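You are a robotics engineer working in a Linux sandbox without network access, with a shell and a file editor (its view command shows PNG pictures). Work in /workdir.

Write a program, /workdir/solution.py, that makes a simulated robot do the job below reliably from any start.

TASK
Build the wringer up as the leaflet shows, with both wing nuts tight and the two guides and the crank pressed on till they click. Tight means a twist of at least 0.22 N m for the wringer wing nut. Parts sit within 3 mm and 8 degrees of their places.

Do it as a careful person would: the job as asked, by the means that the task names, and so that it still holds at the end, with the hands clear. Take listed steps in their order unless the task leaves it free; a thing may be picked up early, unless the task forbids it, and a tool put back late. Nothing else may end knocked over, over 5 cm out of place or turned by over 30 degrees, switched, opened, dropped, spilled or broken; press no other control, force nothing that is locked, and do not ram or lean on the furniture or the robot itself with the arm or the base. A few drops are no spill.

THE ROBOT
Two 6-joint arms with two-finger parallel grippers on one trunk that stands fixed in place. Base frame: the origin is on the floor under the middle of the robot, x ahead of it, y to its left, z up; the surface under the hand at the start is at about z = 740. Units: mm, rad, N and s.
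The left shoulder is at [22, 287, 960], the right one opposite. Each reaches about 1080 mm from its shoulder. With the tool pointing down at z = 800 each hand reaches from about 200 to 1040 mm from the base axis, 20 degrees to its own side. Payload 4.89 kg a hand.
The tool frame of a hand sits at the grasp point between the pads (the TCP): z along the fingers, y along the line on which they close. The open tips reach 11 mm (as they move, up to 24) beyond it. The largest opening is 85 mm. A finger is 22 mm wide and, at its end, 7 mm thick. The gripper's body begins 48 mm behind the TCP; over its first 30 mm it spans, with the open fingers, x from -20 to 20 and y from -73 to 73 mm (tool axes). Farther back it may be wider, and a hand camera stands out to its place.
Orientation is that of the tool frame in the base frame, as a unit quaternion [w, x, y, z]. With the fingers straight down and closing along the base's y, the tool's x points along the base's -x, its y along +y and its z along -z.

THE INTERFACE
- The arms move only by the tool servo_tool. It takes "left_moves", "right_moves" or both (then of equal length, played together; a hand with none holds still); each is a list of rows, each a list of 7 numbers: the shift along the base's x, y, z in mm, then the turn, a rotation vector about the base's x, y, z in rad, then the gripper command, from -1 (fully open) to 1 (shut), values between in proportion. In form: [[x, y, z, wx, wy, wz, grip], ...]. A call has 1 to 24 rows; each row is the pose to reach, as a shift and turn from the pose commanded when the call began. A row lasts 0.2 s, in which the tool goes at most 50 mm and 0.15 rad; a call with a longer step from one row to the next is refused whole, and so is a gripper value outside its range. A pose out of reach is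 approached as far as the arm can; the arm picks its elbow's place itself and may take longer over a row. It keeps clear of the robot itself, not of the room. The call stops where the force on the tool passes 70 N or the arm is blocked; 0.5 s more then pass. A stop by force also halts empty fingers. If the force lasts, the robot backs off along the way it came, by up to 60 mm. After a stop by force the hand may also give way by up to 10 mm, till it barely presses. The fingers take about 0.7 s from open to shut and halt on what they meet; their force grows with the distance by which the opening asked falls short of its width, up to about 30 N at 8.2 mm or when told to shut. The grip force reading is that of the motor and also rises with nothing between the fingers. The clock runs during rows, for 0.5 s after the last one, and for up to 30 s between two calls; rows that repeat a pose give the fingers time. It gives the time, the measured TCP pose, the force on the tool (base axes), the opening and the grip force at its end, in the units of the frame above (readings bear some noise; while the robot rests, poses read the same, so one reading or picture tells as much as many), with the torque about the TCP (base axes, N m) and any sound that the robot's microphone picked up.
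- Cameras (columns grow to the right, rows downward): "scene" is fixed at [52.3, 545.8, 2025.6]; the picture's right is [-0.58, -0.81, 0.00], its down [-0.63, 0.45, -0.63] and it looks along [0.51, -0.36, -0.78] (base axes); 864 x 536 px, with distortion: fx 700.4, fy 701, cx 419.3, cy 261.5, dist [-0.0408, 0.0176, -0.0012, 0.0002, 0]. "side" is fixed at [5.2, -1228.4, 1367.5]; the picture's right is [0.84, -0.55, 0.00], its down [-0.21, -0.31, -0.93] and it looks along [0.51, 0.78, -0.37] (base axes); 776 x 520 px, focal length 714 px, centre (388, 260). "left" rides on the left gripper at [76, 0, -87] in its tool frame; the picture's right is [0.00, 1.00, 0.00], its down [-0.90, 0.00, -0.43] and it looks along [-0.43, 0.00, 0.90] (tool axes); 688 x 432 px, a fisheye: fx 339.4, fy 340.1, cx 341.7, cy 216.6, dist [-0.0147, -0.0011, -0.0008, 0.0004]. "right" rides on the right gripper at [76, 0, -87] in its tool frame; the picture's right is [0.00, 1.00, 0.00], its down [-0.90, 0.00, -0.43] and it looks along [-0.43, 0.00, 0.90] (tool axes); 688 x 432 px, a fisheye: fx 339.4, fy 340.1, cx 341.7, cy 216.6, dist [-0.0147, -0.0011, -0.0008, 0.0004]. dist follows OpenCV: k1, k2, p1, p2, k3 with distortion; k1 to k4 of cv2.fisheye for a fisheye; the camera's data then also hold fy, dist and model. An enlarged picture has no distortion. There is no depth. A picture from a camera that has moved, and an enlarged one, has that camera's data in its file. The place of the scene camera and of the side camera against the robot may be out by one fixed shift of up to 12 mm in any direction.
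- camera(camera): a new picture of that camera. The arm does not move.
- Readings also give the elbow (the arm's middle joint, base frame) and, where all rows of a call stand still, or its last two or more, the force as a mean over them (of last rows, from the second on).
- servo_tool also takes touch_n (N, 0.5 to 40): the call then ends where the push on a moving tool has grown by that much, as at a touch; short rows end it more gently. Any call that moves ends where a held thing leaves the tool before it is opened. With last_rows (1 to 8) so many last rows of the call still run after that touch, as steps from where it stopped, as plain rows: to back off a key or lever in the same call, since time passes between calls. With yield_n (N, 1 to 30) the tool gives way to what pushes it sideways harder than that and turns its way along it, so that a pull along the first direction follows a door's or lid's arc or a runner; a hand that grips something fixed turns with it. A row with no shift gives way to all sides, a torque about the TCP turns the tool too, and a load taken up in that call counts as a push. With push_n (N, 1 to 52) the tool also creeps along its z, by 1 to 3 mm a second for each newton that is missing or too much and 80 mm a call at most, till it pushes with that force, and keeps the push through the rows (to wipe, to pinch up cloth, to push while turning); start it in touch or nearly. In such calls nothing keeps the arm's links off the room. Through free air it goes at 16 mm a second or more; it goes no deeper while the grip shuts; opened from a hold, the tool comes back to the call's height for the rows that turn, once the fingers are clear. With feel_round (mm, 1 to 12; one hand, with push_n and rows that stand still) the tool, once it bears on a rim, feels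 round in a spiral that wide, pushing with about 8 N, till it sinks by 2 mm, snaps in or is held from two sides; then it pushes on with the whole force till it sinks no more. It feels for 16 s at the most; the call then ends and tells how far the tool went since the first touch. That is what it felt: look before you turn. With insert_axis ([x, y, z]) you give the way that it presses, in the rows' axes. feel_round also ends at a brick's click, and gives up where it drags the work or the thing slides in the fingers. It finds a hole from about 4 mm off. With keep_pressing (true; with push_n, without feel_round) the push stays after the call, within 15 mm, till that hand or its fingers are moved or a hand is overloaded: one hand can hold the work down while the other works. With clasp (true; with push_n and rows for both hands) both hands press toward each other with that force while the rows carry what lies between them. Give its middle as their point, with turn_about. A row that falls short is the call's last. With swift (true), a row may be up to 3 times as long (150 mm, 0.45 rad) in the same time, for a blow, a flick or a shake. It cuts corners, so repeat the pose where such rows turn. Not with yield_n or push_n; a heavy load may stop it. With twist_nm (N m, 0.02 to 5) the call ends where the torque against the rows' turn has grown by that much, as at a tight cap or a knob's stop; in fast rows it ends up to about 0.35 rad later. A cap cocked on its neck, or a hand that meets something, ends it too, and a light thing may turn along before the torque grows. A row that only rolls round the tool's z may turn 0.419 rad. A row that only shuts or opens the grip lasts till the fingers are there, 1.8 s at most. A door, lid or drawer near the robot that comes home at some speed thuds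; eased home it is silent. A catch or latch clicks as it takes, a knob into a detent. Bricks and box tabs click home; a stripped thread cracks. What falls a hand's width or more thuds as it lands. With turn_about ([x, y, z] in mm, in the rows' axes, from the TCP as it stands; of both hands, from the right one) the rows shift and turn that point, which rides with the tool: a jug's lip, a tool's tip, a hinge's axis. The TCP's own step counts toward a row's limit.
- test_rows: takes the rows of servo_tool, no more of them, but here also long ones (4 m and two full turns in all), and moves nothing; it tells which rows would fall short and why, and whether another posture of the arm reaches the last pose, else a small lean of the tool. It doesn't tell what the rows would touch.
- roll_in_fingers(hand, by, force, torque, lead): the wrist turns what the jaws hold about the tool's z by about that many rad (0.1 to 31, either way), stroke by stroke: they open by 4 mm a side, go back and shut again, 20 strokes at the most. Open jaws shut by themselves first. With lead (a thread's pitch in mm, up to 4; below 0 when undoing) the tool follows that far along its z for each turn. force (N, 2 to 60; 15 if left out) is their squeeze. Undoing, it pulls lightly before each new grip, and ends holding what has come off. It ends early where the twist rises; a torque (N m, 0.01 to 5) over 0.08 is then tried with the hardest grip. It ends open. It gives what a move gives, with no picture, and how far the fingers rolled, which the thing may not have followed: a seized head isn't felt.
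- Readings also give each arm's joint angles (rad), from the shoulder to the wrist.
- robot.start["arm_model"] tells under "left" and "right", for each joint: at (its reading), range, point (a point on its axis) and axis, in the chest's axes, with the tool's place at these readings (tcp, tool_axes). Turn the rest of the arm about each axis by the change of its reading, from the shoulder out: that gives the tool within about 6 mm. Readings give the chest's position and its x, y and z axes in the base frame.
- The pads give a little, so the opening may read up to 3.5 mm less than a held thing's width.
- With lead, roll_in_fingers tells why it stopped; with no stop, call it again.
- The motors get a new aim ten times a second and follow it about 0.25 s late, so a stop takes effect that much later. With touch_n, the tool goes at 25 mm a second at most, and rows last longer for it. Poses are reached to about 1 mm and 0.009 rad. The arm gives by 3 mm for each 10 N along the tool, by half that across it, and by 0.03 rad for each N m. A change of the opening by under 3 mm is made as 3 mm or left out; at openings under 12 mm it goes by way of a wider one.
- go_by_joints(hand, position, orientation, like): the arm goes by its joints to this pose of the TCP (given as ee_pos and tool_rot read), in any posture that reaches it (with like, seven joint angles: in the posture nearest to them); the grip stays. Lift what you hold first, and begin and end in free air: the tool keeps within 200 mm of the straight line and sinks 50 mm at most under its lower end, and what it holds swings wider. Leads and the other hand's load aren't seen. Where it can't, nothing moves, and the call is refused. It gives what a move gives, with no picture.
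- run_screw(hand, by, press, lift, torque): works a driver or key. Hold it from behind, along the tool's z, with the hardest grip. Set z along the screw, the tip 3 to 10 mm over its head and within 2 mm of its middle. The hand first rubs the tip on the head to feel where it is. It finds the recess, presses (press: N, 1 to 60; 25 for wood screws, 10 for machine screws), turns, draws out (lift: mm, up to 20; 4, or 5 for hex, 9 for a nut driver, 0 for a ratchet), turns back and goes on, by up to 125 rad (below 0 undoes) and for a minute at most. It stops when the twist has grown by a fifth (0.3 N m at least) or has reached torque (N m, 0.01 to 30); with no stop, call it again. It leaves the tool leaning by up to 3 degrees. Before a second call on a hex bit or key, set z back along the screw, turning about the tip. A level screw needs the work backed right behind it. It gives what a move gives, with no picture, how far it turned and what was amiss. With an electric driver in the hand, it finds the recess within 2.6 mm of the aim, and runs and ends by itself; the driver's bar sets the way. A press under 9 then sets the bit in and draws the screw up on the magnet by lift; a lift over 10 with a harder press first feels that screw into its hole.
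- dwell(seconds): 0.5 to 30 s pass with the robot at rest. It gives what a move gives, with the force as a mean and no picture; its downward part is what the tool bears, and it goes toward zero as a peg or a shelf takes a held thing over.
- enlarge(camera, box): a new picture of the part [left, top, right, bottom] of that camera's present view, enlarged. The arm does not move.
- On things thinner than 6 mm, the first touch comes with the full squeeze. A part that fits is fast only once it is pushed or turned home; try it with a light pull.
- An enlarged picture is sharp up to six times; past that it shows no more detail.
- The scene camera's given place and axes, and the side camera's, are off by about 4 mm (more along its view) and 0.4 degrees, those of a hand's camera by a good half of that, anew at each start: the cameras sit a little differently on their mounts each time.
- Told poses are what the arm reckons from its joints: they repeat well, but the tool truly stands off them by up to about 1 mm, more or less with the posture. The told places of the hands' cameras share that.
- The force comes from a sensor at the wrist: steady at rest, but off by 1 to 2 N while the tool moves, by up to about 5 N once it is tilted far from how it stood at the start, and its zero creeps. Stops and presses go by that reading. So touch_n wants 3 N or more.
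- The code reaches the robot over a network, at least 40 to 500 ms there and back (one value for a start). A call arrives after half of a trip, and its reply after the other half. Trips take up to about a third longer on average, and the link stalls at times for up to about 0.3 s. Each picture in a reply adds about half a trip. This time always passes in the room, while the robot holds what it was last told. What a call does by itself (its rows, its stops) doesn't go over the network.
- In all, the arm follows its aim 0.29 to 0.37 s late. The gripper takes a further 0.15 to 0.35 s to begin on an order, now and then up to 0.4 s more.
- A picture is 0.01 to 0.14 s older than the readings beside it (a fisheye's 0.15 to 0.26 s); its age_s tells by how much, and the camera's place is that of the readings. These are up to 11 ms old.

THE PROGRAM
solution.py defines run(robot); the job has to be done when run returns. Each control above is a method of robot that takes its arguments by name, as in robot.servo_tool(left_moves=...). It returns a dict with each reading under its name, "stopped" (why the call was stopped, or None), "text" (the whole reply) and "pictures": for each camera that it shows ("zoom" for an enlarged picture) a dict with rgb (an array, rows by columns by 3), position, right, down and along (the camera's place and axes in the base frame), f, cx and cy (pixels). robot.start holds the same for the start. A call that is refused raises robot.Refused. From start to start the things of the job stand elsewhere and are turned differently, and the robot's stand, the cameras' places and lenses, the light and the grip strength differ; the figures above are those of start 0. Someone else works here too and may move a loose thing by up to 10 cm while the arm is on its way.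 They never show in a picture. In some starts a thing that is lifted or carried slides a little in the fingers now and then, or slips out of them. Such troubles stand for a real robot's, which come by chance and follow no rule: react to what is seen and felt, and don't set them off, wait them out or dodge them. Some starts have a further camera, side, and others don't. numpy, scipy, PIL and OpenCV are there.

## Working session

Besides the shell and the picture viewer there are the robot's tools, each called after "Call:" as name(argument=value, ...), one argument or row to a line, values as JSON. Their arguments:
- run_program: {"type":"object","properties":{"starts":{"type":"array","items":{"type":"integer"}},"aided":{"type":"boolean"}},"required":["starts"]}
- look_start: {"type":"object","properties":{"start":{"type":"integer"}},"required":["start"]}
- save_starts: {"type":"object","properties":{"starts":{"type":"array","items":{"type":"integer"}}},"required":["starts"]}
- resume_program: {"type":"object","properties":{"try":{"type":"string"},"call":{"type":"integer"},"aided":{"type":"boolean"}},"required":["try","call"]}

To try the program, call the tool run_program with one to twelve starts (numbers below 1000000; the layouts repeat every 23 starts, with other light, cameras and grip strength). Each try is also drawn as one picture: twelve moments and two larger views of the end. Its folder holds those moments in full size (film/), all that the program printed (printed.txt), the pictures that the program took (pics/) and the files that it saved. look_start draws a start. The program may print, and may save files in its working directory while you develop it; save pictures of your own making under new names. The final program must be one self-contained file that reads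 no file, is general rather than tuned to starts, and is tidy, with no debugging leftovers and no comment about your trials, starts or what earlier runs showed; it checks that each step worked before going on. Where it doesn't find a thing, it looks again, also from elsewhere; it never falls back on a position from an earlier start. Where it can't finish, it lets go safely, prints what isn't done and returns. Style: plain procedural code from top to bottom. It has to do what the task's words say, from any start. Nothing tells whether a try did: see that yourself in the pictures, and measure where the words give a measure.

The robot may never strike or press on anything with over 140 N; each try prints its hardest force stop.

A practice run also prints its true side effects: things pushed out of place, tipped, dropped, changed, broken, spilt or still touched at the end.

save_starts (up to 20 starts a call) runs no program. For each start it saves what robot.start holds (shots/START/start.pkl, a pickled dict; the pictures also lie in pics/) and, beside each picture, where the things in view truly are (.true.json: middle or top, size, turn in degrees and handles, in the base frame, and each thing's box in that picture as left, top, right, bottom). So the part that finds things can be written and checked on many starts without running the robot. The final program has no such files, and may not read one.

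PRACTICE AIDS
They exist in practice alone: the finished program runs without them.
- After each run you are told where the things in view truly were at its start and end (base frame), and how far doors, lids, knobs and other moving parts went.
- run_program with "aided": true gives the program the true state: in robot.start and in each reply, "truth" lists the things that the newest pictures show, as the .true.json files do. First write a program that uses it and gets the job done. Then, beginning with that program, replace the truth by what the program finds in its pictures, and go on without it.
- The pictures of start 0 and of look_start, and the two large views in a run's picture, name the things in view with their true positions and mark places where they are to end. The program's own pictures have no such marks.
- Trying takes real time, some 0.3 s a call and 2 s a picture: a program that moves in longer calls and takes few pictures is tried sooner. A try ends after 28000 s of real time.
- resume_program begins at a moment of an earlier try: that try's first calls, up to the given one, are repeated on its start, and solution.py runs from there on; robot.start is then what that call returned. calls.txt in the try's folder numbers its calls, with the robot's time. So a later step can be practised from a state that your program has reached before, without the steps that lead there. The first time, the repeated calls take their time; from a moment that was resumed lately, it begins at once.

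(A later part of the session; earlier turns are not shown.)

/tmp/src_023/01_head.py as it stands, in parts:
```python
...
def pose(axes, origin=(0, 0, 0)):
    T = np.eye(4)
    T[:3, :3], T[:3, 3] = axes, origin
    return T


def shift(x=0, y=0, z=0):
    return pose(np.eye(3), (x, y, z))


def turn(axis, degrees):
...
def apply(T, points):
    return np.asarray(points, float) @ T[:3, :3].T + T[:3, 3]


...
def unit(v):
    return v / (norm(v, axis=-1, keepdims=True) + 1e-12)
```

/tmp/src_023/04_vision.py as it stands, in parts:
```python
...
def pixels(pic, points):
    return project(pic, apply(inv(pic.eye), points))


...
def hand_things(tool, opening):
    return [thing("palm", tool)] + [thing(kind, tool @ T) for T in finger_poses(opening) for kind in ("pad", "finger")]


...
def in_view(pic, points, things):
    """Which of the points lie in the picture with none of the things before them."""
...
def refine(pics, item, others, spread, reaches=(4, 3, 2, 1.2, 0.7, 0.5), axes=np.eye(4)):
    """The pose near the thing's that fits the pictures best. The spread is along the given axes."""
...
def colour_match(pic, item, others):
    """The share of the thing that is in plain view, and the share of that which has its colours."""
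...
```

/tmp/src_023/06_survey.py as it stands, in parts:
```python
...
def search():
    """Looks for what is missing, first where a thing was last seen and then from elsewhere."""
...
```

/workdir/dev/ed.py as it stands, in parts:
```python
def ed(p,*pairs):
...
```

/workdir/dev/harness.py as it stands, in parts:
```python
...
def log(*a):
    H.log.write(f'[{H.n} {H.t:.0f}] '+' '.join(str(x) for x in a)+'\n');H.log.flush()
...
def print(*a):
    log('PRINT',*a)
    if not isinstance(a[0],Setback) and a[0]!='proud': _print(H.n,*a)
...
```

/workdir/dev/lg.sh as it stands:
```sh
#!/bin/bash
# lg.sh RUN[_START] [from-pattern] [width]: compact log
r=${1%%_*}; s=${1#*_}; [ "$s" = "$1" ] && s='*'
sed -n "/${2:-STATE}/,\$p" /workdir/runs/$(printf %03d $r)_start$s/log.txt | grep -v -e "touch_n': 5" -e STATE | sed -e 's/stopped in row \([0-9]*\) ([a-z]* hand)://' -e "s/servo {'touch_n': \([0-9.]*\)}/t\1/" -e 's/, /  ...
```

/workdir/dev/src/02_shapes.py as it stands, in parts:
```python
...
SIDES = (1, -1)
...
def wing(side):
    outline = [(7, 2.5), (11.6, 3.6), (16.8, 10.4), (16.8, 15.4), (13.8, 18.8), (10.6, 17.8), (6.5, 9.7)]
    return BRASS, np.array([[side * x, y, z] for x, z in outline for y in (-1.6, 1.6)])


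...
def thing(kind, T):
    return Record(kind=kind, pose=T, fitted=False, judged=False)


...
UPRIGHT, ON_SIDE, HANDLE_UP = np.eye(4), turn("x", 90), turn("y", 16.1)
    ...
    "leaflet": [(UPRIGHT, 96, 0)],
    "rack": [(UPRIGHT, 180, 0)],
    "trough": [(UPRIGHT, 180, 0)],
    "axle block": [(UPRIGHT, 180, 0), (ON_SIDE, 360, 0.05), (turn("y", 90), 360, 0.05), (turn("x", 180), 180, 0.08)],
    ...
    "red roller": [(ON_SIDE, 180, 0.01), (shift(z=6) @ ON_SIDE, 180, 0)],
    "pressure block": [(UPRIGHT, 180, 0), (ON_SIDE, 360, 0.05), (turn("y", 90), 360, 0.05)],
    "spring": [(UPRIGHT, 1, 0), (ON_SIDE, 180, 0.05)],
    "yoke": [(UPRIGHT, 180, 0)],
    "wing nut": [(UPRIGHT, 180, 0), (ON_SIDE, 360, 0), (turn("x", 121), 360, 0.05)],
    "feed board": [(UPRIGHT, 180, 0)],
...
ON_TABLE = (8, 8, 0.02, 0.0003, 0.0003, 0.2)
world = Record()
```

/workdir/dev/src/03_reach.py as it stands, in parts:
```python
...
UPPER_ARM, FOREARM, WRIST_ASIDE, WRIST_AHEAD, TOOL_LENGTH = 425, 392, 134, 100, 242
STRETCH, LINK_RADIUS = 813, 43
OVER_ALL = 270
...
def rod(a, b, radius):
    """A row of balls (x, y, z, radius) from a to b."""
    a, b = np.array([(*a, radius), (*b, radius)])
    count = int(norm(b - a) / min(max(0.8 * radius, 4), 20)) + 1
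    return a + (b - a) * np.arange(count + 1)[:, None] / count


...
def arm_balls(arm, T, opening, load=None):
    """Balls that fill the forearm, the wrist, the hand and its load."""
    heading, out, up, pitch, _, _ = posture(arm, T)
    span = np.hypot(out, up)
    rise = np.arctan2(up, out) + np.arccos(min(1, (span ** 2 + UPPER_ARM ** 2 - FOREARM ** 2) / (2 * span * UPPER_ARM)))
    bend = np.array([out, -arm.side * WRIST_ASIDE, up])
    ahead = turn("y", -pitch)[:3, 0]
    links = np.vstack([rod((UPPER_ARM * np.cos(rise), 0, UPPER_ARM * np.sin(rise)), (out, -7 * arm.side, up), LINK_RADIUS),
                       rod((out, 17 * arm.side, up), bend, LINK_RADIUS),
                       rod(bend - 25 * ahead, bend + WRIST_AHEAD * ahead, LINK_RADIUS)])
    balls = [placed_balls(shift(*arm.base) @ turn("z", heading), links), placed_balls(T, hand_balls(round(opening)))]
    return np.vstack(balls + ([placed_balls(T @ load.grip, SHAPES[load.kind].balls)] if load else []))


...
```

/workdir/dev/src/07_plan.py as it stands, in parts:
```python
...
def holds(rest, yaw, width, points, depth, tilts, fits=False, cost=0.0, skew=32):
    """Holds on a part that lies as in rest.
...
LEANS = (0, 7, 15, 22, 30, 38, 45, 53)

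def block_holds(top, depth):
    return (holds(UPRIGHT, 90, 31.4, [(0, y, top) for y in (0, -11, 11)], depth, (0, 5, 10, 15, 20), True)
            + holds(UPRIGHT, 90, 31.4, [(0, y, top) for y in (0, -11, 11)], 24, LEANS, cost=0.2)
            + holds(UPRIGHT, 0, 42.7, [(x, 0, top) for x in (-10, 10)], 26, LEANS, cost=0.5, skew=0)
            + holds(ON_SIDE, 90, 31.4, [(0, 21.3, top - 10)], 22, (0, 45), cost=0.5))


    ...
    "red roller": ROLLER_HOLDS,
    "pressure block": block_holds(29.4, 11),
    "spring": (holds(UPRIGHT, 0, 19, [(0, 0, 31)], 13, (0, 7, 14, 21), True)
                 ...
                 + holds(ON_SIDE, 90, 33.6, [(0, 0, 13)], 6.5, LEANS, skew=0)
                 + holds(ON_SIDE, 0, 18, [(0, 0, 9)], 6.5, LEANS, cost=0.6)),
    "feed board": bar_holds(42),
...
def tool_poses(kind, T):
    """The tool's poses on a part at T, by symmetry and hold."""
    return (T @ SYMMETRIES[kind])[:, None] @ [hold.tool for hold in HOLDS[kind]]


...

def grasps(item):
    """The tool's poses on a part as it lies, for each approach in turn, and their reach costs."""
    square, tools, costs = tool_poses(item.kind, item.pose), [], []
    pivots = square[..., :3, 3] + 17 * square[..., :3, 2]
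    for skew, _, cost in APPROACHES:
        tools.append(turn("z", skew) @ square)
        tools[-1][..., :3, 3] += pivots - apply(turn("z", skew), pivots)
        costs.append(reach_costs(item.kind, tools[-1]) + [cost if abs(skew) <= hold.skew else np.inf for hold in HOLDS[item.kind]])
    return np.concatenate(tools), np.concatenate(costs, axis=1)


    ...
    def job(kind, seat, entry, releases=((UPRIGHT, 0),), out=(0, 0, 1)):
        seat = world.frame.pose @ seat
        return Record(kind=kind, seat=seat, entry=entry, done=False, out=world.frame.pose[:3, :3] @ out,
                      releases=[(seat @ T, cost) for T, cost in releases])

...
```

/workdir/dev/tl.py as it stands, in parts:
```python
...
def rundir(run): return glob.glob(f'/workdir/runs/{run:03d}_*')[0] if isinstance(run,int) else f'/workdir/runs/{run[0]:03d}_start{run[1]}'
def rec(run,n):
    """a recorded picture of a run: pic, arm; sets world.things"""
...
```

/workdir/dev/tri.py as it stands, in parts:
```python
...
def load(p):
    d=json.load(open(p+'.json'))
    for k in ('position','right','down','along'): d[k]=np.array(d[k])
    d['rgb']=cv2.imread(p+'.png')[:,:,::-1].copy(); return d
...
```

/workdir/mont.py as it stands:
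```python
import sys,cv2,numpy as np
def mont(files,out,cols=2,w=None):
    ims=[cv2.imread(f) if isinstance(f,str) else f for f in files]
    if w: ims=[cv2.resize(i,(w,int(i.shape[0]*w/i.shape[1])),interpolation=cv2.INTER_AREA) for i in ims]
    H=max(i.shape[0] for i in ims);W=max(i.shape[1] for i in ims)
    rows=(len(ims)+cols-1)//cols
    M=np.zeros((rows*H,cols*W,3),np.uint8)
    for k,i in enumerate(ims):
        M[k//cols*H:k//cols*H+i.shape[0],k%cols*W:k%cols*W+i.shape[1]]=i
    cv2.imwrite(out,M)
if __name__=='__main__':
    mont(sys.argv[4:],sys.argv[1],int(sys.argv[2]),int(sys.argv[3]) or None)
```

```bash
cd /workdir; cat > dev/tries.py <<'E'
import sys,glob,re
for f in sorted(sum([glob.glob(f'/workdir/runs/{int(r):03d}_start*/log.txt') for r in sys.argv[1:]],[])):
    out=[];n=None;job=None
    for l in open(f):
        if m:=re.search(r'===== (\d+)',l): job=m[1]
        if '] frame' in l: n=0
        if n is not None and 'touch_n' in l: n+=1
        if n is not None and ('let go' in l or 'PRINT' in l): out.append(f'{job}:{n}'+('!' if 'PRINT' in l else ''));n=None
    print(f.split('/')[3],*out)
E
python3 dev/tries.py 19 24; dev/lg.sh 24_62 '^\[33[0-9]' 130 | sed -n '1,/let go/p' | grep -v load | awk '{if($2=="t6") printf "%s %s %s F%s %s M%s %s %s\n",$3,$4,$5,$7,$8,$11,$12,$13; else print}' | tr -d '[]'; d=runs/024_start62; python3 mont.py pics/m1.png 4 390 $d/v034[0-9]* | tail -1; ls $d/v034*
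```

```text
019_start18 0:13 1:1 2:1 3:1 4:1 5:1 6:1 7:1 8:52!
019_start52 0:1 1:1 2:1 3:1 4:1 5:1 6:1 7:1 8:1 9:1 10:1 11:1 12:1 13:1 14:4 15:19
024_start46 0:1 1:4 2:1 3:1 4:1 5:1 6:1 7:1 8:1
024_start48 0:5 1:1 2:1 3:1 4:1 5:2 6:1 7:1 8:1 9:1 10:1 11:2 12:1 13:1 14:1 15:4
024_start54 0:8 1:1 2:1 3:1 4:1 5:1
024_start57 0:1 1:1 2:1 3:1 4:1 5:1 6:1 7:1 8:1 9:1
024_start62 0:4 1:1 2:1 3:1 4:1 5:1 6:17 7:1 8:1
024_start63 0:25!
332 SEATPIC 5 1
333 SEATPIC 6 0
333 ===== 6 pressure block
333 PICK pressure block 732. -564. 761. right 1.5 k 0 5.0 8.0 57.0 10.0 -0.0 -1.0
338 measure pressure block 0.99 1. 0.91 -0.16 1.68 0. -0. 0. 0.05 true -0.2 0.1 0.6
340 measure pressure block 0.98 1. 0.95 0.64 0.02 0.01 -0. -0. -0.07 true 0.5 0.1 0.6
343 take 0.97 0.29 -0.76 -0.15 -0.04 -0. 0.3 w 31.7 true 0.8 -0.1 -0.4
348 frame 0.56 -0.32 0.24 0.1 -0. -0. 0.01
847.6 -269.4 987.8 F-0.5 -1.5 M0.18 -0.1 0.02
847.8 -269.2 970.4 F0.4 -1.8 M0.23 0.03 0.05
847.8 -269.3 968.8 F-0.3 -0.9 M0.1 -0.04 0.0
848.3 -268.6 986.9 F-3.8 -1.6 M0.12 0.07 -0.02
848.0 -268.7 965.4 F1.1 -1.1 M0.13 0.05 -0.09
848.1 -268.7 965.2 F0.2 -1.5 M0.2 0.03 0.03
848.1 -268.7 962.2 F-0.8 -2.7 M0.22 -0.12 0.02
848.1 -268.7 962.1 F-0.2 -1.9 M0.12 -0.14 -0.01
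848.3 -268.8 960.3 F0.3 -1.9 M0.13 -0.09 0.0
848.2 -268.7 960.9 F0.4 -1.0 M0.11 0.05 0.01
848.3 -268.8 957.9 F1.3 -0.9 M0.08 -0.14 -0.01
847.9 -268.8 956.9 F0.2 -1.7 M0.16 -0.08 0.02
847.9 -269.3 969.6 F-0.3 -1.2 M0.15 -0.06 0.02
847.8 -269.2 965.3 F2.8 -0.8 M0.16 -0.13 0.03
847.9 -269.1 963.5 F3.9 -0.8 M0.14 -0.06 0.0
848.2 -269.9 932.4 F0.6 -1.0 M0.16 0.03 0.02
848.2 -270.0 928.8 F-0.2 -1.0 M0.15 -0.09 0.03
388 let go pressure block 0.29 -119.82 141.1 tilt 0. -0.
runs/024_start62/v0340_m.jpg
runs/024_start62/v0343_t.jpg
runs/024_start62/v0347_l.jpg
runs/024_start62/v0348_f.jpg
```

```bash
cd /workdir; d=runs/024_start62; python3 mont.py pics/m1.png 3 520 $d/v0343* $d/v0347* $d/v0351* $d/v0353* $d/v0362* $d/v0386*
```

```text
(no output)
```

View /workdir/pics/m1.png

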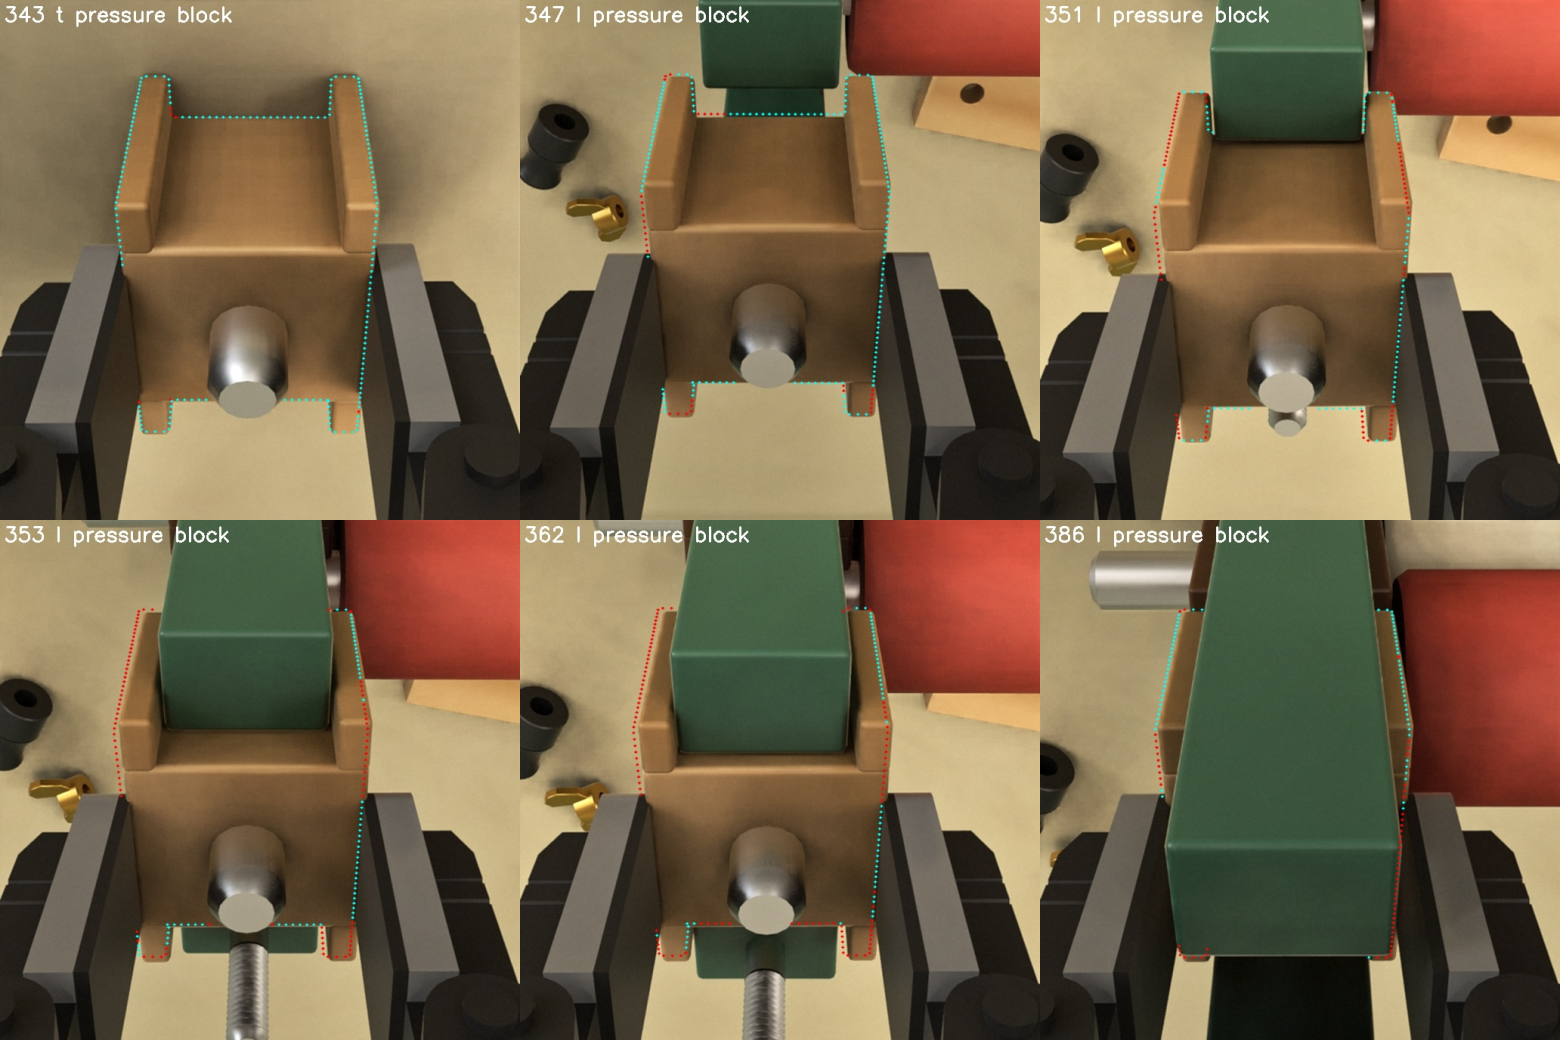

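```bash
cd /workdir/dev; cp -r src /tmp/src_024; cat ed.py; cat p8.py; python3 - <<'E'
exec(open('ed.py').read())
ed('03','STRETCH, LINK_RADIUS = 813, 43','STRETCH, FOREARM_RADIUS, WRIST_RADIUS = 813, 64, 42',
'''    ahead = turn("y", -pitch)[:3, 0]
    links = np.vstack([rod((UPPER_ARM * np.cos(rise), 0, UPPER_ARM * np.sin(rise)), (out, -7 * arm.side, up), LINK_RADIUS),
                       rod((out, 17 * arm.side, up), bend, LINK_RADIUS),
                       rod(bend - 25 * ahead, bend + WRIST_AHEAD * ahead, LINK_RADIUS)])
''','''    ahead = turn("y", -pitch)[:3, 0]
    elbow = (UPPER_ARM * np.cos(rise), -5 * arm.side, UPPER_ARM * np.sin(rise))
    links = np.vstack([rod(elbow, (out + 8, -5 * arm.side, up), FOREARM_RADIUS), rod((out, 0, up), bend, WRIST_RADIUS),
                       rod(bend - 25 * ahead, bend + WRIST_AHEAD * ahead, WRIST_RADIUS)])
''')
ed('02','''    "rack": [(UPRIGHT, 180, 0)],
''','',
'''    "pressure block": [(UPRIGHT, 180, 0), (ON_SIDE, 360, 0.05), (turn("y", 90), 360, 0.05)],''',
'''    "pressure block": [(UPRIGHT, 180, 0), (ON_SIDE, 360, 0.05), (turn("y", 90), 360, 0.05),
                       (turn("x", 146.7), 360, 0.08), (turn("y", 136), 360, 0.08)],''',
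'''    "wing nut": [(UPRIGHT, 180, 0), (ON_SIDE, 360, 0), (turn("x", 121), 360, 0.05)],''',
'''    "wing nut": [(UPRIGHT, 180, 0), (ON_SIDE, 360, 0.03), *[(ON_SIDE @ turn("z", s * 19), 360, 0.06) for s in SIDES],
                 (turn("x", 121), 360, 0.06), (turn("x", 180), 180, 0.1)],''')
ed('07','''            + holds(ON_SIDE, 90, 31.4, [(0, 21.3, top - 10)], 22, (0, 45), cost=0.5))''',
'''            + holds(ON_SIDE, 90, 31.4, [(0, 21.3, top - 12)], 24, LEANS[::2], cost=0.5)
            + holds(turn("y", 90), 0, 42.7, [(-15.7, 0, top - 14)], 22, LEANS[::2], cost=0.7, skew=8)
            + holds(turn("y", 90), 90, top + peg, [(-15.7, 0, (top + peg) / 2)], 26, LEANS[::2], cost=1, skew=0))''',
'def block_holds(top, depth):','def block_holds(top, depth, peg=0):','block_holds(29.4, 11)','block_holds(29.4, 11, 11.7)',
'''                 + holds(ON_SIDE, 0, 18,''','''                 + holds(turn("x", 121), 90, 33.6, [(0, 0, 12)], 4, LEANS, cost=1, skew=0)
                 + holds(turn("x", 180), 90, 33.6, [(0, 0, 13)], 4.5, LEANS[4:], cost=1, skew=0)
                 + holds(ON_SIDE, 0, 18,''',
'''def grasps(item):''','''def rolled_level(item):
    """Where a part lies once the jaws are shut: they roll a nut level that leans on one wing."""
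    up = item.pose[2, :3]
    if item.kind != "wing nut" or abs(up[1]) < 0.9:
        return item.pose
    return item.pose @ turn("z", -np.degrees(np.arctan(up[0] / up[1]))) @ shift(7.6 * up[0])


def grasps(item):''','square, tools, costs = tool_poses(item.kind, item.pose), [], []','square, tools, costs = tool_poses(item.kind, rolled_level(item)), [], []')
E
(python3 p8.py 0 1 2 3 4 5 6 7 8 9 > /tmp/p8a.txt 2>&1 &  python3 p8.py 10 11 12 13 14 15 16 17 18 19 > /tmp/p8b.txt 2>&1 &) ; sleep 1
```

```text
def ed(p,*pairs):
    p=p if '/' in p else __import__('glob').glob(f'/workdir/dev/src/{p}*')[0];s=open(p).read()
    for a,b in zip(pairs[::2],pairs[1::2]):
        if isinstance(a,tuple):
            i=s.index(a[0]);j=s.index(a[1],i+1) if a[1] else len(s);s=s[:i]+b+s[j:]
        else:
            assert a in s,a; s=s.replace(a,b)
    open(p,'w').write(s)
from p1 import *
def show(p): return f'{p.cost:.1f}'+''.join(('LR'[c[0]] if k%2==0 else '>')+f'{np.degrees(np.arccos(min(1,-T[2,2]))):.0f}' for k,(c,T) in enumerate(zip(p.chain,p.tools)))
def room(t,p): return room_along(p.arm,way_up(p.arm,t.pose@p.grasp,OVER_ALL),p.opening,besides(t))
def get(t,job,early,o):
    for k in range(3):
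        c=access(t,besides(t));s=plan_shove(t) if c>9 else None
        if not s or s.cost+4>c:
            p=plan(t,job,early)
            if p and (early or approach(t,p.chain[0][2])[2] or room(t,p)<6): o.append(f"{'*'*early}{job.kind[:4]}:{show(p)}/k{approach(t,p.chain[0][2])[0]}/r{room(t,p):.0f}")
            if p: return p
        if not s: break
        o.append(f'{job.kind[:4]}:SHOVE{s.stroke[:2].round()}{s.cost:.1f}{s.arm.name[0]}{np.degrees(np.arccos(-(t.pose@s.grasp)[2,2])):.0f}o{s.opening}/r{room(t,s):.0f}');t.pose=s.result
    o.append(job.kind[:4]+':NONE')
for i in map(int,sys.argv[1:]):
    setup(i);o=[];t0=time.time();world.jobs=list_jobs()
    for t in loose():
        job=[j for j in world.jobs if j.kind==t.kind][-1];later=access(t,built_before(job))
        if later==np.inf or later>2.5 and later>access(t,besides(t))+2:
            p=get(t,job,True,o)
            if p: t.pose=shift(z=-2.5)@p.goal
    for job in world.jobs:
        t=min(loose(job.kind),key=lambda t:access(t,besides(t)))
        get(t,job,False,o)
        t.pose=job.seat;t.fitted=True
        if job.kind=='wing nut': world.things.append(thing('wings',job.seat))
    print(i,int(world.frame.pose[1,3]),f'{time.time()-t0:.0f}s',*o,flush=True)
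```

```bash
cd /workdir/dev; cat > t14.py <<'E'
exec(open('/workdir/dev/tl.py').read())
def banding(pic,item,z):
    line=apply(item.pose,[(0,0,z+d) for d in range(-8,9)])
    aside=unit(np.cross(item.pose[:3,2],line[8]-pic.eye[:3,3]))
    points=line[:,None]+np.arange(-8,8.1,.5)[:,None]*aside
    if in_view(pic,points.reshape(-1,3),hand_things(pic.tool,pic.opening)+[world.frame]).mean()<.95: return np.nan
    lab=np.median(cv2.remap(pic.tint,pixels(pic,points).astype(np.float32),None,cv2.INTER_LINEAR),axis=0)
    return norm(lab[2:]-lab[:-2],axis=1).sum()/2
for run in [(24,s) for s in (46,48,54,57,62,63)]+[(19,18),(19,52)]:
    out=[]
    for l in open(rundir(run)+'/log.txt'):
        m=re.match(r"\[(\d+) \d+\] (measure cream|recognise .* 0\.[789]\d* \('cream)",l)
        if not m: continue
        n=int(m[1])
        try: pic,arm=rec(run,n)
        except: continue
        its=[t for t in world.things if t.kind=='cream roller'] or [t for t in pickle.load(open(rundir(run)+'/state0.pkl','rb'))['things'] if t.kind=='cream roller']
        it=its[0];it.pose=refine([pic],it,[],ON_TABLE)[0]
        out.append(f'{n}{m[2][0]} {banding(pic,it,147):.2f}/{banding(pic,it,-147):.2f}')
    th=pickle.load(open(rundir(run)+'/state0.pkl','rb'))['things']
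    print(run,*out,[t.pose[:3,3].round().tolist() for t in th if 'roller' in t.kind],sep='  ')
E
python3 t14.py; cat > t15.py <<'E'
exec(open('/workdir/dev/tl.py').read())
import collections
res=collections.defaultdict(list)
for run in [(24,s) for s in (46,48,54,57,62)]:
    for l in open(rundir(run)+'/log.txt'):
        m=re.match(r"\[(\d+) \d+\] SEATPIC (\d+) (\d)",l)
        if not m: continue
        n,j,f=map(int,m.groups());pic,arm=rec(run,n);job=world.jobs[j]
        it=thing(job.kind,job.seat);others=[t for t in world.things if t.kind!='wings' and not (t.kind==job.kind and norm(t.pose[:3,3]-job.seat[:3,3])<5)]
        T,ag=refine([pic],it,others,(1,1,2,.01,.01,.01),(3,2,1,.6))
        sh,ma=colour_match(pic,it,others)
        res[job.kind,f].append(f'{sh*9.9:.0f}|{ma*99:.0f}|{ag*99:.0f}'+(f'|{T[2,3]-job.seat[2,3]:.0f}' if abs(T[2,3]-job.seat[2,3])>1.5 and f else ''))
for k,v in sorted(res.items()): print(*k,':',*v[:18])
E
python3 t15.py
```

```text
(24, 46)  43r 1.89/nan  235m nan/0.07  237m nan/nan  [[733.0, 231.0, 766.0], [659.0, 231.0, 766.0]]
(24, 48)  45r 2.15/0.08  233m 2.36/0.08  235m nan/nan  [[733.0, 332.0, 766.0], [659.0, 332.0, 766.0]]
(24, 54)  46r 0.08/nan  462m 0.06/nan  464m nan/nan  [[733.0, 679.0, 766.0], [659.0, 678.0, 766.0]]
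(24, 57)  45r 1.97/0.06  625m 2.05/nan  627m nan/nan  [[732.0, 379.0, 766.0], [657.0, 379.0, 766.0]]
(24, 62)  45r 1.76/0.07  248m nan/0.06  250m nan/nan  [[732.0, 179.0, 766.0], [658.0, 179.0, 766.0]]
(24, 63)  45r 1.70/0.05  211r nan/nan  258r nan/nan  305r nan/nan  [[732.0, 229.0, 766.0], [658.0, 229.0, 766.0]]
(19, 18)  45r 2.12/0.09  172m 2.29/nan  174m nan/nan  [[731.0, 379.0, 766.0], [657.0, 379.0, 766.0]]
(19, 52)  44r 2.11/0.09  154m nan/0.06  156m nan/0.10  [[732.0, 180.0, 766.0], [658.0, 180.0, 766.0]]
axle block 0 : 4|0|1 9|0|0 7|0|0 9|0|0 3|0|0 9|0|0 9|0|0 3|0|0 7|0|0 8|0|0 9|0|0 6|0|0 9|0|0 7|0|0 9|0|0 3|0|0 4|0|0 9|0|0
axle block 1 : 1|34|59 4|90|72|-2 9|96|89 2|82|59 7|99|74 9|97|86 2|44|55 9|96|70|-2 7|98|76 1|62|56 7|97|74 9|91|71 2|60|70 7|91|75|-3 8|89|90 2|55|64 9|92|80 6|94|68
crank 0 : 0|0|0 8|3|1
cream roller 0 : 9|30|27 9|53|27 10|31|31 8|41|21 6|27|2 8|33|2 10|33|30 7|27|2 9|31|3 9|53|24
cream roller 1 : 10|72|91|2 9|90|89 9|86|65|2 10|71|67 8|82|82 10|87|85 10|72|71|3 6|90|72 8|94|71 10|55|72 9|88|81 10|90|87 10|73|77|3 9|93|88 9|88|75
feed board 0 : 10|0|1 4|13|1
feed board 1 : 10|83|98 4|84|79|-3 10|87|98
guide 0 : 6|1|0 9|4|0 9|3|0 6|1|0
guide 1 : 9|76|78 9|78|57 8|61|59 9|70|63 8|54|66 9|86|57
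pressure block 0 : 4|4|10 9|2|1 7|3|0 10|2|0 9|3|2 7|4|1 7|3|0 9|4|2 8|2|1 8|13|0 9|2|0 7|3|1 9|3|1 7|4|1 8|3|0 3|5|22 4|1|2 9|2|1
pressure block 1 : 2|75|74 4|99|69 9|62|82 2|72|96 7|33|91 10|88|88 1|78|67 3|99|90 8|35|94 2|77|98 7|34|92 9|89|91 6|75|91 8|88|97 8|42|93 5|72|98 9|92|93 7|44|92
red roller 0 : 9|0|0 10|0|3 9|0|2 10|0|0 8|0|0 8|0|0 9|0|3 9|0|0 9|0|0 10|0|3
red roller 1 : 10|98|96 9|98|94 10|97|88 10|97|97 9|95|88 10|99|97 10|98|94 8|96|95 8|97|93|-2 10|98|92 9|97|79 9|97|96 10|98|93 9|98|94 10|97|84
spring 0 : 5|0|0 8|2|0 8|3|0 8|2|0 4|0|0 8|3|10 8|2|0 5|0|0 3|0|15 8|1|0 8|3|0 5|0|0 6|1|0 8|3|1 8|3|0 8|2|0
spring 1 : 4|82|97|-3 5|81|97|-3 8|68|38 8|79|70|-3 8|66|43 8|76|45 6|70|77 8|77|42|-2 8|73|57 8|83|78|-3 8|64|45 8|66|50 3|77|91|-2 8|71|35 8|67|51|-2 7|82|79|-3 8|61|37 8|69|41
trough 1 : 10|97|95 9|94|93 8|98|98 10|97|94 9|94|94 5|95|99 10|96|93 5|98|88 8|94|82 10|97|95 7|98|99 9|94|94 10|97|96 9|92|91 8|95|98
wing nut 0 : 7|0|0 7|0|0 7|0|0 7|0|0 7|0|0 7|0|0
wing nut 1 : 8|61|19|2 8|62|20 7|64|28 8|69|28 7|86|35 7|65|18
yoke 0 : 9|24|7 10|11|4 9|24|11 10|22|4 9|26|11 10|23|10 9|24|7 10|11|5
yoke 1 : 8|99|45 10|96|63|-2 9|99|71 8|99|34 10|99|56|2 9|99|71
```

```bash
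cd /workdir
sleep 200; cat /tmp/p8a.txt /tmp/p8b.txt | cut -c1-330
```

```text
0 -100 33s guid:SHOVE[-42.  73.]8.4r55o0/r5 *guid:8.8R53>7L38>55L20>20/k0/r16
1 -100 35s *guid:5.8R14>15R45>49L20>20/k0/r18 wing:9.8R38>38R22>68R0>0/k0/r6
2 0 37s feed:SHOVE[ 0. 84.]8.6l35o0/r7 *feed:12.5L38>38L0>18/k-8/r10
3 -150 21s pres:2.3R10>10/k0/r5 wing:18.0R53>53R22>68R0>0/k24/r5
4 50 26s *wing:13.9R38>38R30>60R0>5/k0/r5 cran:13.9R30>29L26>61R20>54/k8/r14
5 -100 27s *guid:11.1R45>49L20>20/k32/r6
6 -150 21s
7 50 22s pres:10.8R45>45R10>10/k-16/r12
8 350 35s *pres:4.1L0>0L10>10/k0/r7 wing:NONE wing:14.9R45>45L30>60L0>0/k-8/r30 wing:NONE
10 50 40s *pres:5.4L30>30R10>10/k0/r11 wing:18.9R45>45L22>68R0>5/k-24/r4
11 50 32s *wing:15.4R53>53R38>52R0>5/k0/r3
12 -100 28s wing:11.6L45>45R22>68R0>0/k0/r4 feed:15.1L45>45L0>18/k24/r30
13 -150 23s *pres:5.4R30>30R10>10/k0/r13
14 -50 27s trou:4.3R14>14/k0/r3
15 -150 45s wing:SHOVE[ -0. -54.]5.4r25o0/r4 *wing:5.3R38>52R0>0/k0/r3
16 -150 51s *feed:16.5R53>53R0>18/k0/r9 wing:SHOVE[ -0. -84.]5.4r25o0/r4 *wing:8.3R0>0R38>52R0>0/k0/r15
```

```bash
cd /workdir; tail -n1 /tmp/p8a.txt; tail -n3 /tmp/p8b.txt; dev/lg.sh 24_48 '^\[51[5-9]' 420 | sed -n '1,/===== 12/p' | grep -e roll -e ' t4' -e 'let go' | sed -e 's/F \[.*\] M/M/' | tail -n 14; dev/lg.sh 24_48 '===== 12' 150 | sed -n '1,/===== 15/p' | grep -e proud -e ' t[46]' -e snap
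```

```text
9 -50 25s feed:10.3L45>45L0>18/k0/r4
17 -100 85s axle:7.8R7>7R0>0/k0/r4 spri:9.8R45>45R0>0/k0/r2 feed:12.9L30>30L0>18/k-16/r30
18 50 21s pres:2.9R20>20/k0/r4
19 -100 26s feed:14.5R45>45R0>18/k16/r16
518 t4 [827.4 119.2 990.0] M [0.0 -0.2 0.0] w 34.1 TOUCH
523 let go wing nut [-21.66 117.85 221.33] tilt [-0.2 0.]
524 roll_  [827.8 119.7 988.9] M [-0.02 -0.11 -0.01] w 50.7 fingers rolled: 16.406 | strokes: 6
525 roll_  [828.1 118.2 985.8] M [-0.02 -0.22 -0.02] w 50.4 fingers rolled: 15.708 | strokes: 6
526 roll_  [827.9 119.3 985.0] M [-0.09 -0.19 -0.01] w 50.4 fingers rolled: 3.473 | strokes: 4 | stopped: the twist at the wrist rose to the torque asked for
555 let go wing nut [-200.24 3.99 1.09] tilt [0. -0.2]
575 t4 [871.7 -118.3 995.7] M [-0.02 0.07 -0.03] w 34.1 TOUCH
580 t4 [873.3 -119.0 991.8] M [-0.08 0.07 -0.03] w 34.1 TOUCH
585 let go wing nut [23.51 -120.94 221.13] tilt [-1.6 0.2]
586 roll_  [873.0 -118.9 988.2] M [0.0 -0.02 -0.04] w 50.4 fingers rolled: 16.057 | strokes: 6
587 roll_  [873.4 -117.7 986.4] M [0.02 0.08 -0.03] w 50.4 fingers rolled: 15.708 | strokes: 6
588 roll_  [872.2 -119.1 983.1] M [-0.12 0.06 0.03] w 14.3 fingers rolled: 3.91 | strokes: 3 | stopped: the grip shut on nothing
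589 roll_  [872.2 -119.2 983.1] M [-0.07 0.09 -0.03] w 22.4 fingers rolled: 0.0 | strokes: 2 | stopped: the twist at the wrist rose to the torque asked for
638 t6 [787.2 1.7 879.5] F [0.3 0.5 2.6] M [-0.06 -0.15 -0.03] w 42.1 
644 t4 [796.5 0.8 874.7] F [-1.2 0.6 2.8] M [-0.07 -0.09 -0.02] w 0.0 TOUCH
649 PRINT proud -1.4013258961826534
698 t6 [788.8 81.9 883.5] F [0.5 -0.1 1.3] M [0.05 0.0 -0.03] w 21.3 TOUCH
704 t4 [795.9 87.2 910.2] F [0.2 0.0 1.2] M [-0.01 0.05 -0.04] w 0.0 TOUCH
711 servo {} [795.7 87.2 908.7] F [-0.8 0.3 14.8] M [-0.05 0.19 -0.03] w 0.0 heard: snap
713 PRINT proud -0.24255456618090854 True
765 t6 [789.6 -82.1 883.9] F [-0.9 0.6 3.5] M [-0.02 -0.03 -0.03] w 22.1 TOUCH
771 t4 [796.0 -85.4 909.0] F [-1.4 1.0 3.5] M [-0.11 -0.07 -0.02] w 0.0 TOUCH
777 servo {} [796.0 -84.9 907.6] F [-3.6 2.5 15.1] M [-0.01 0.12 -0.05] w 0.0 heard: snap
779 PRINT proud -1.2604142189787044 True
```

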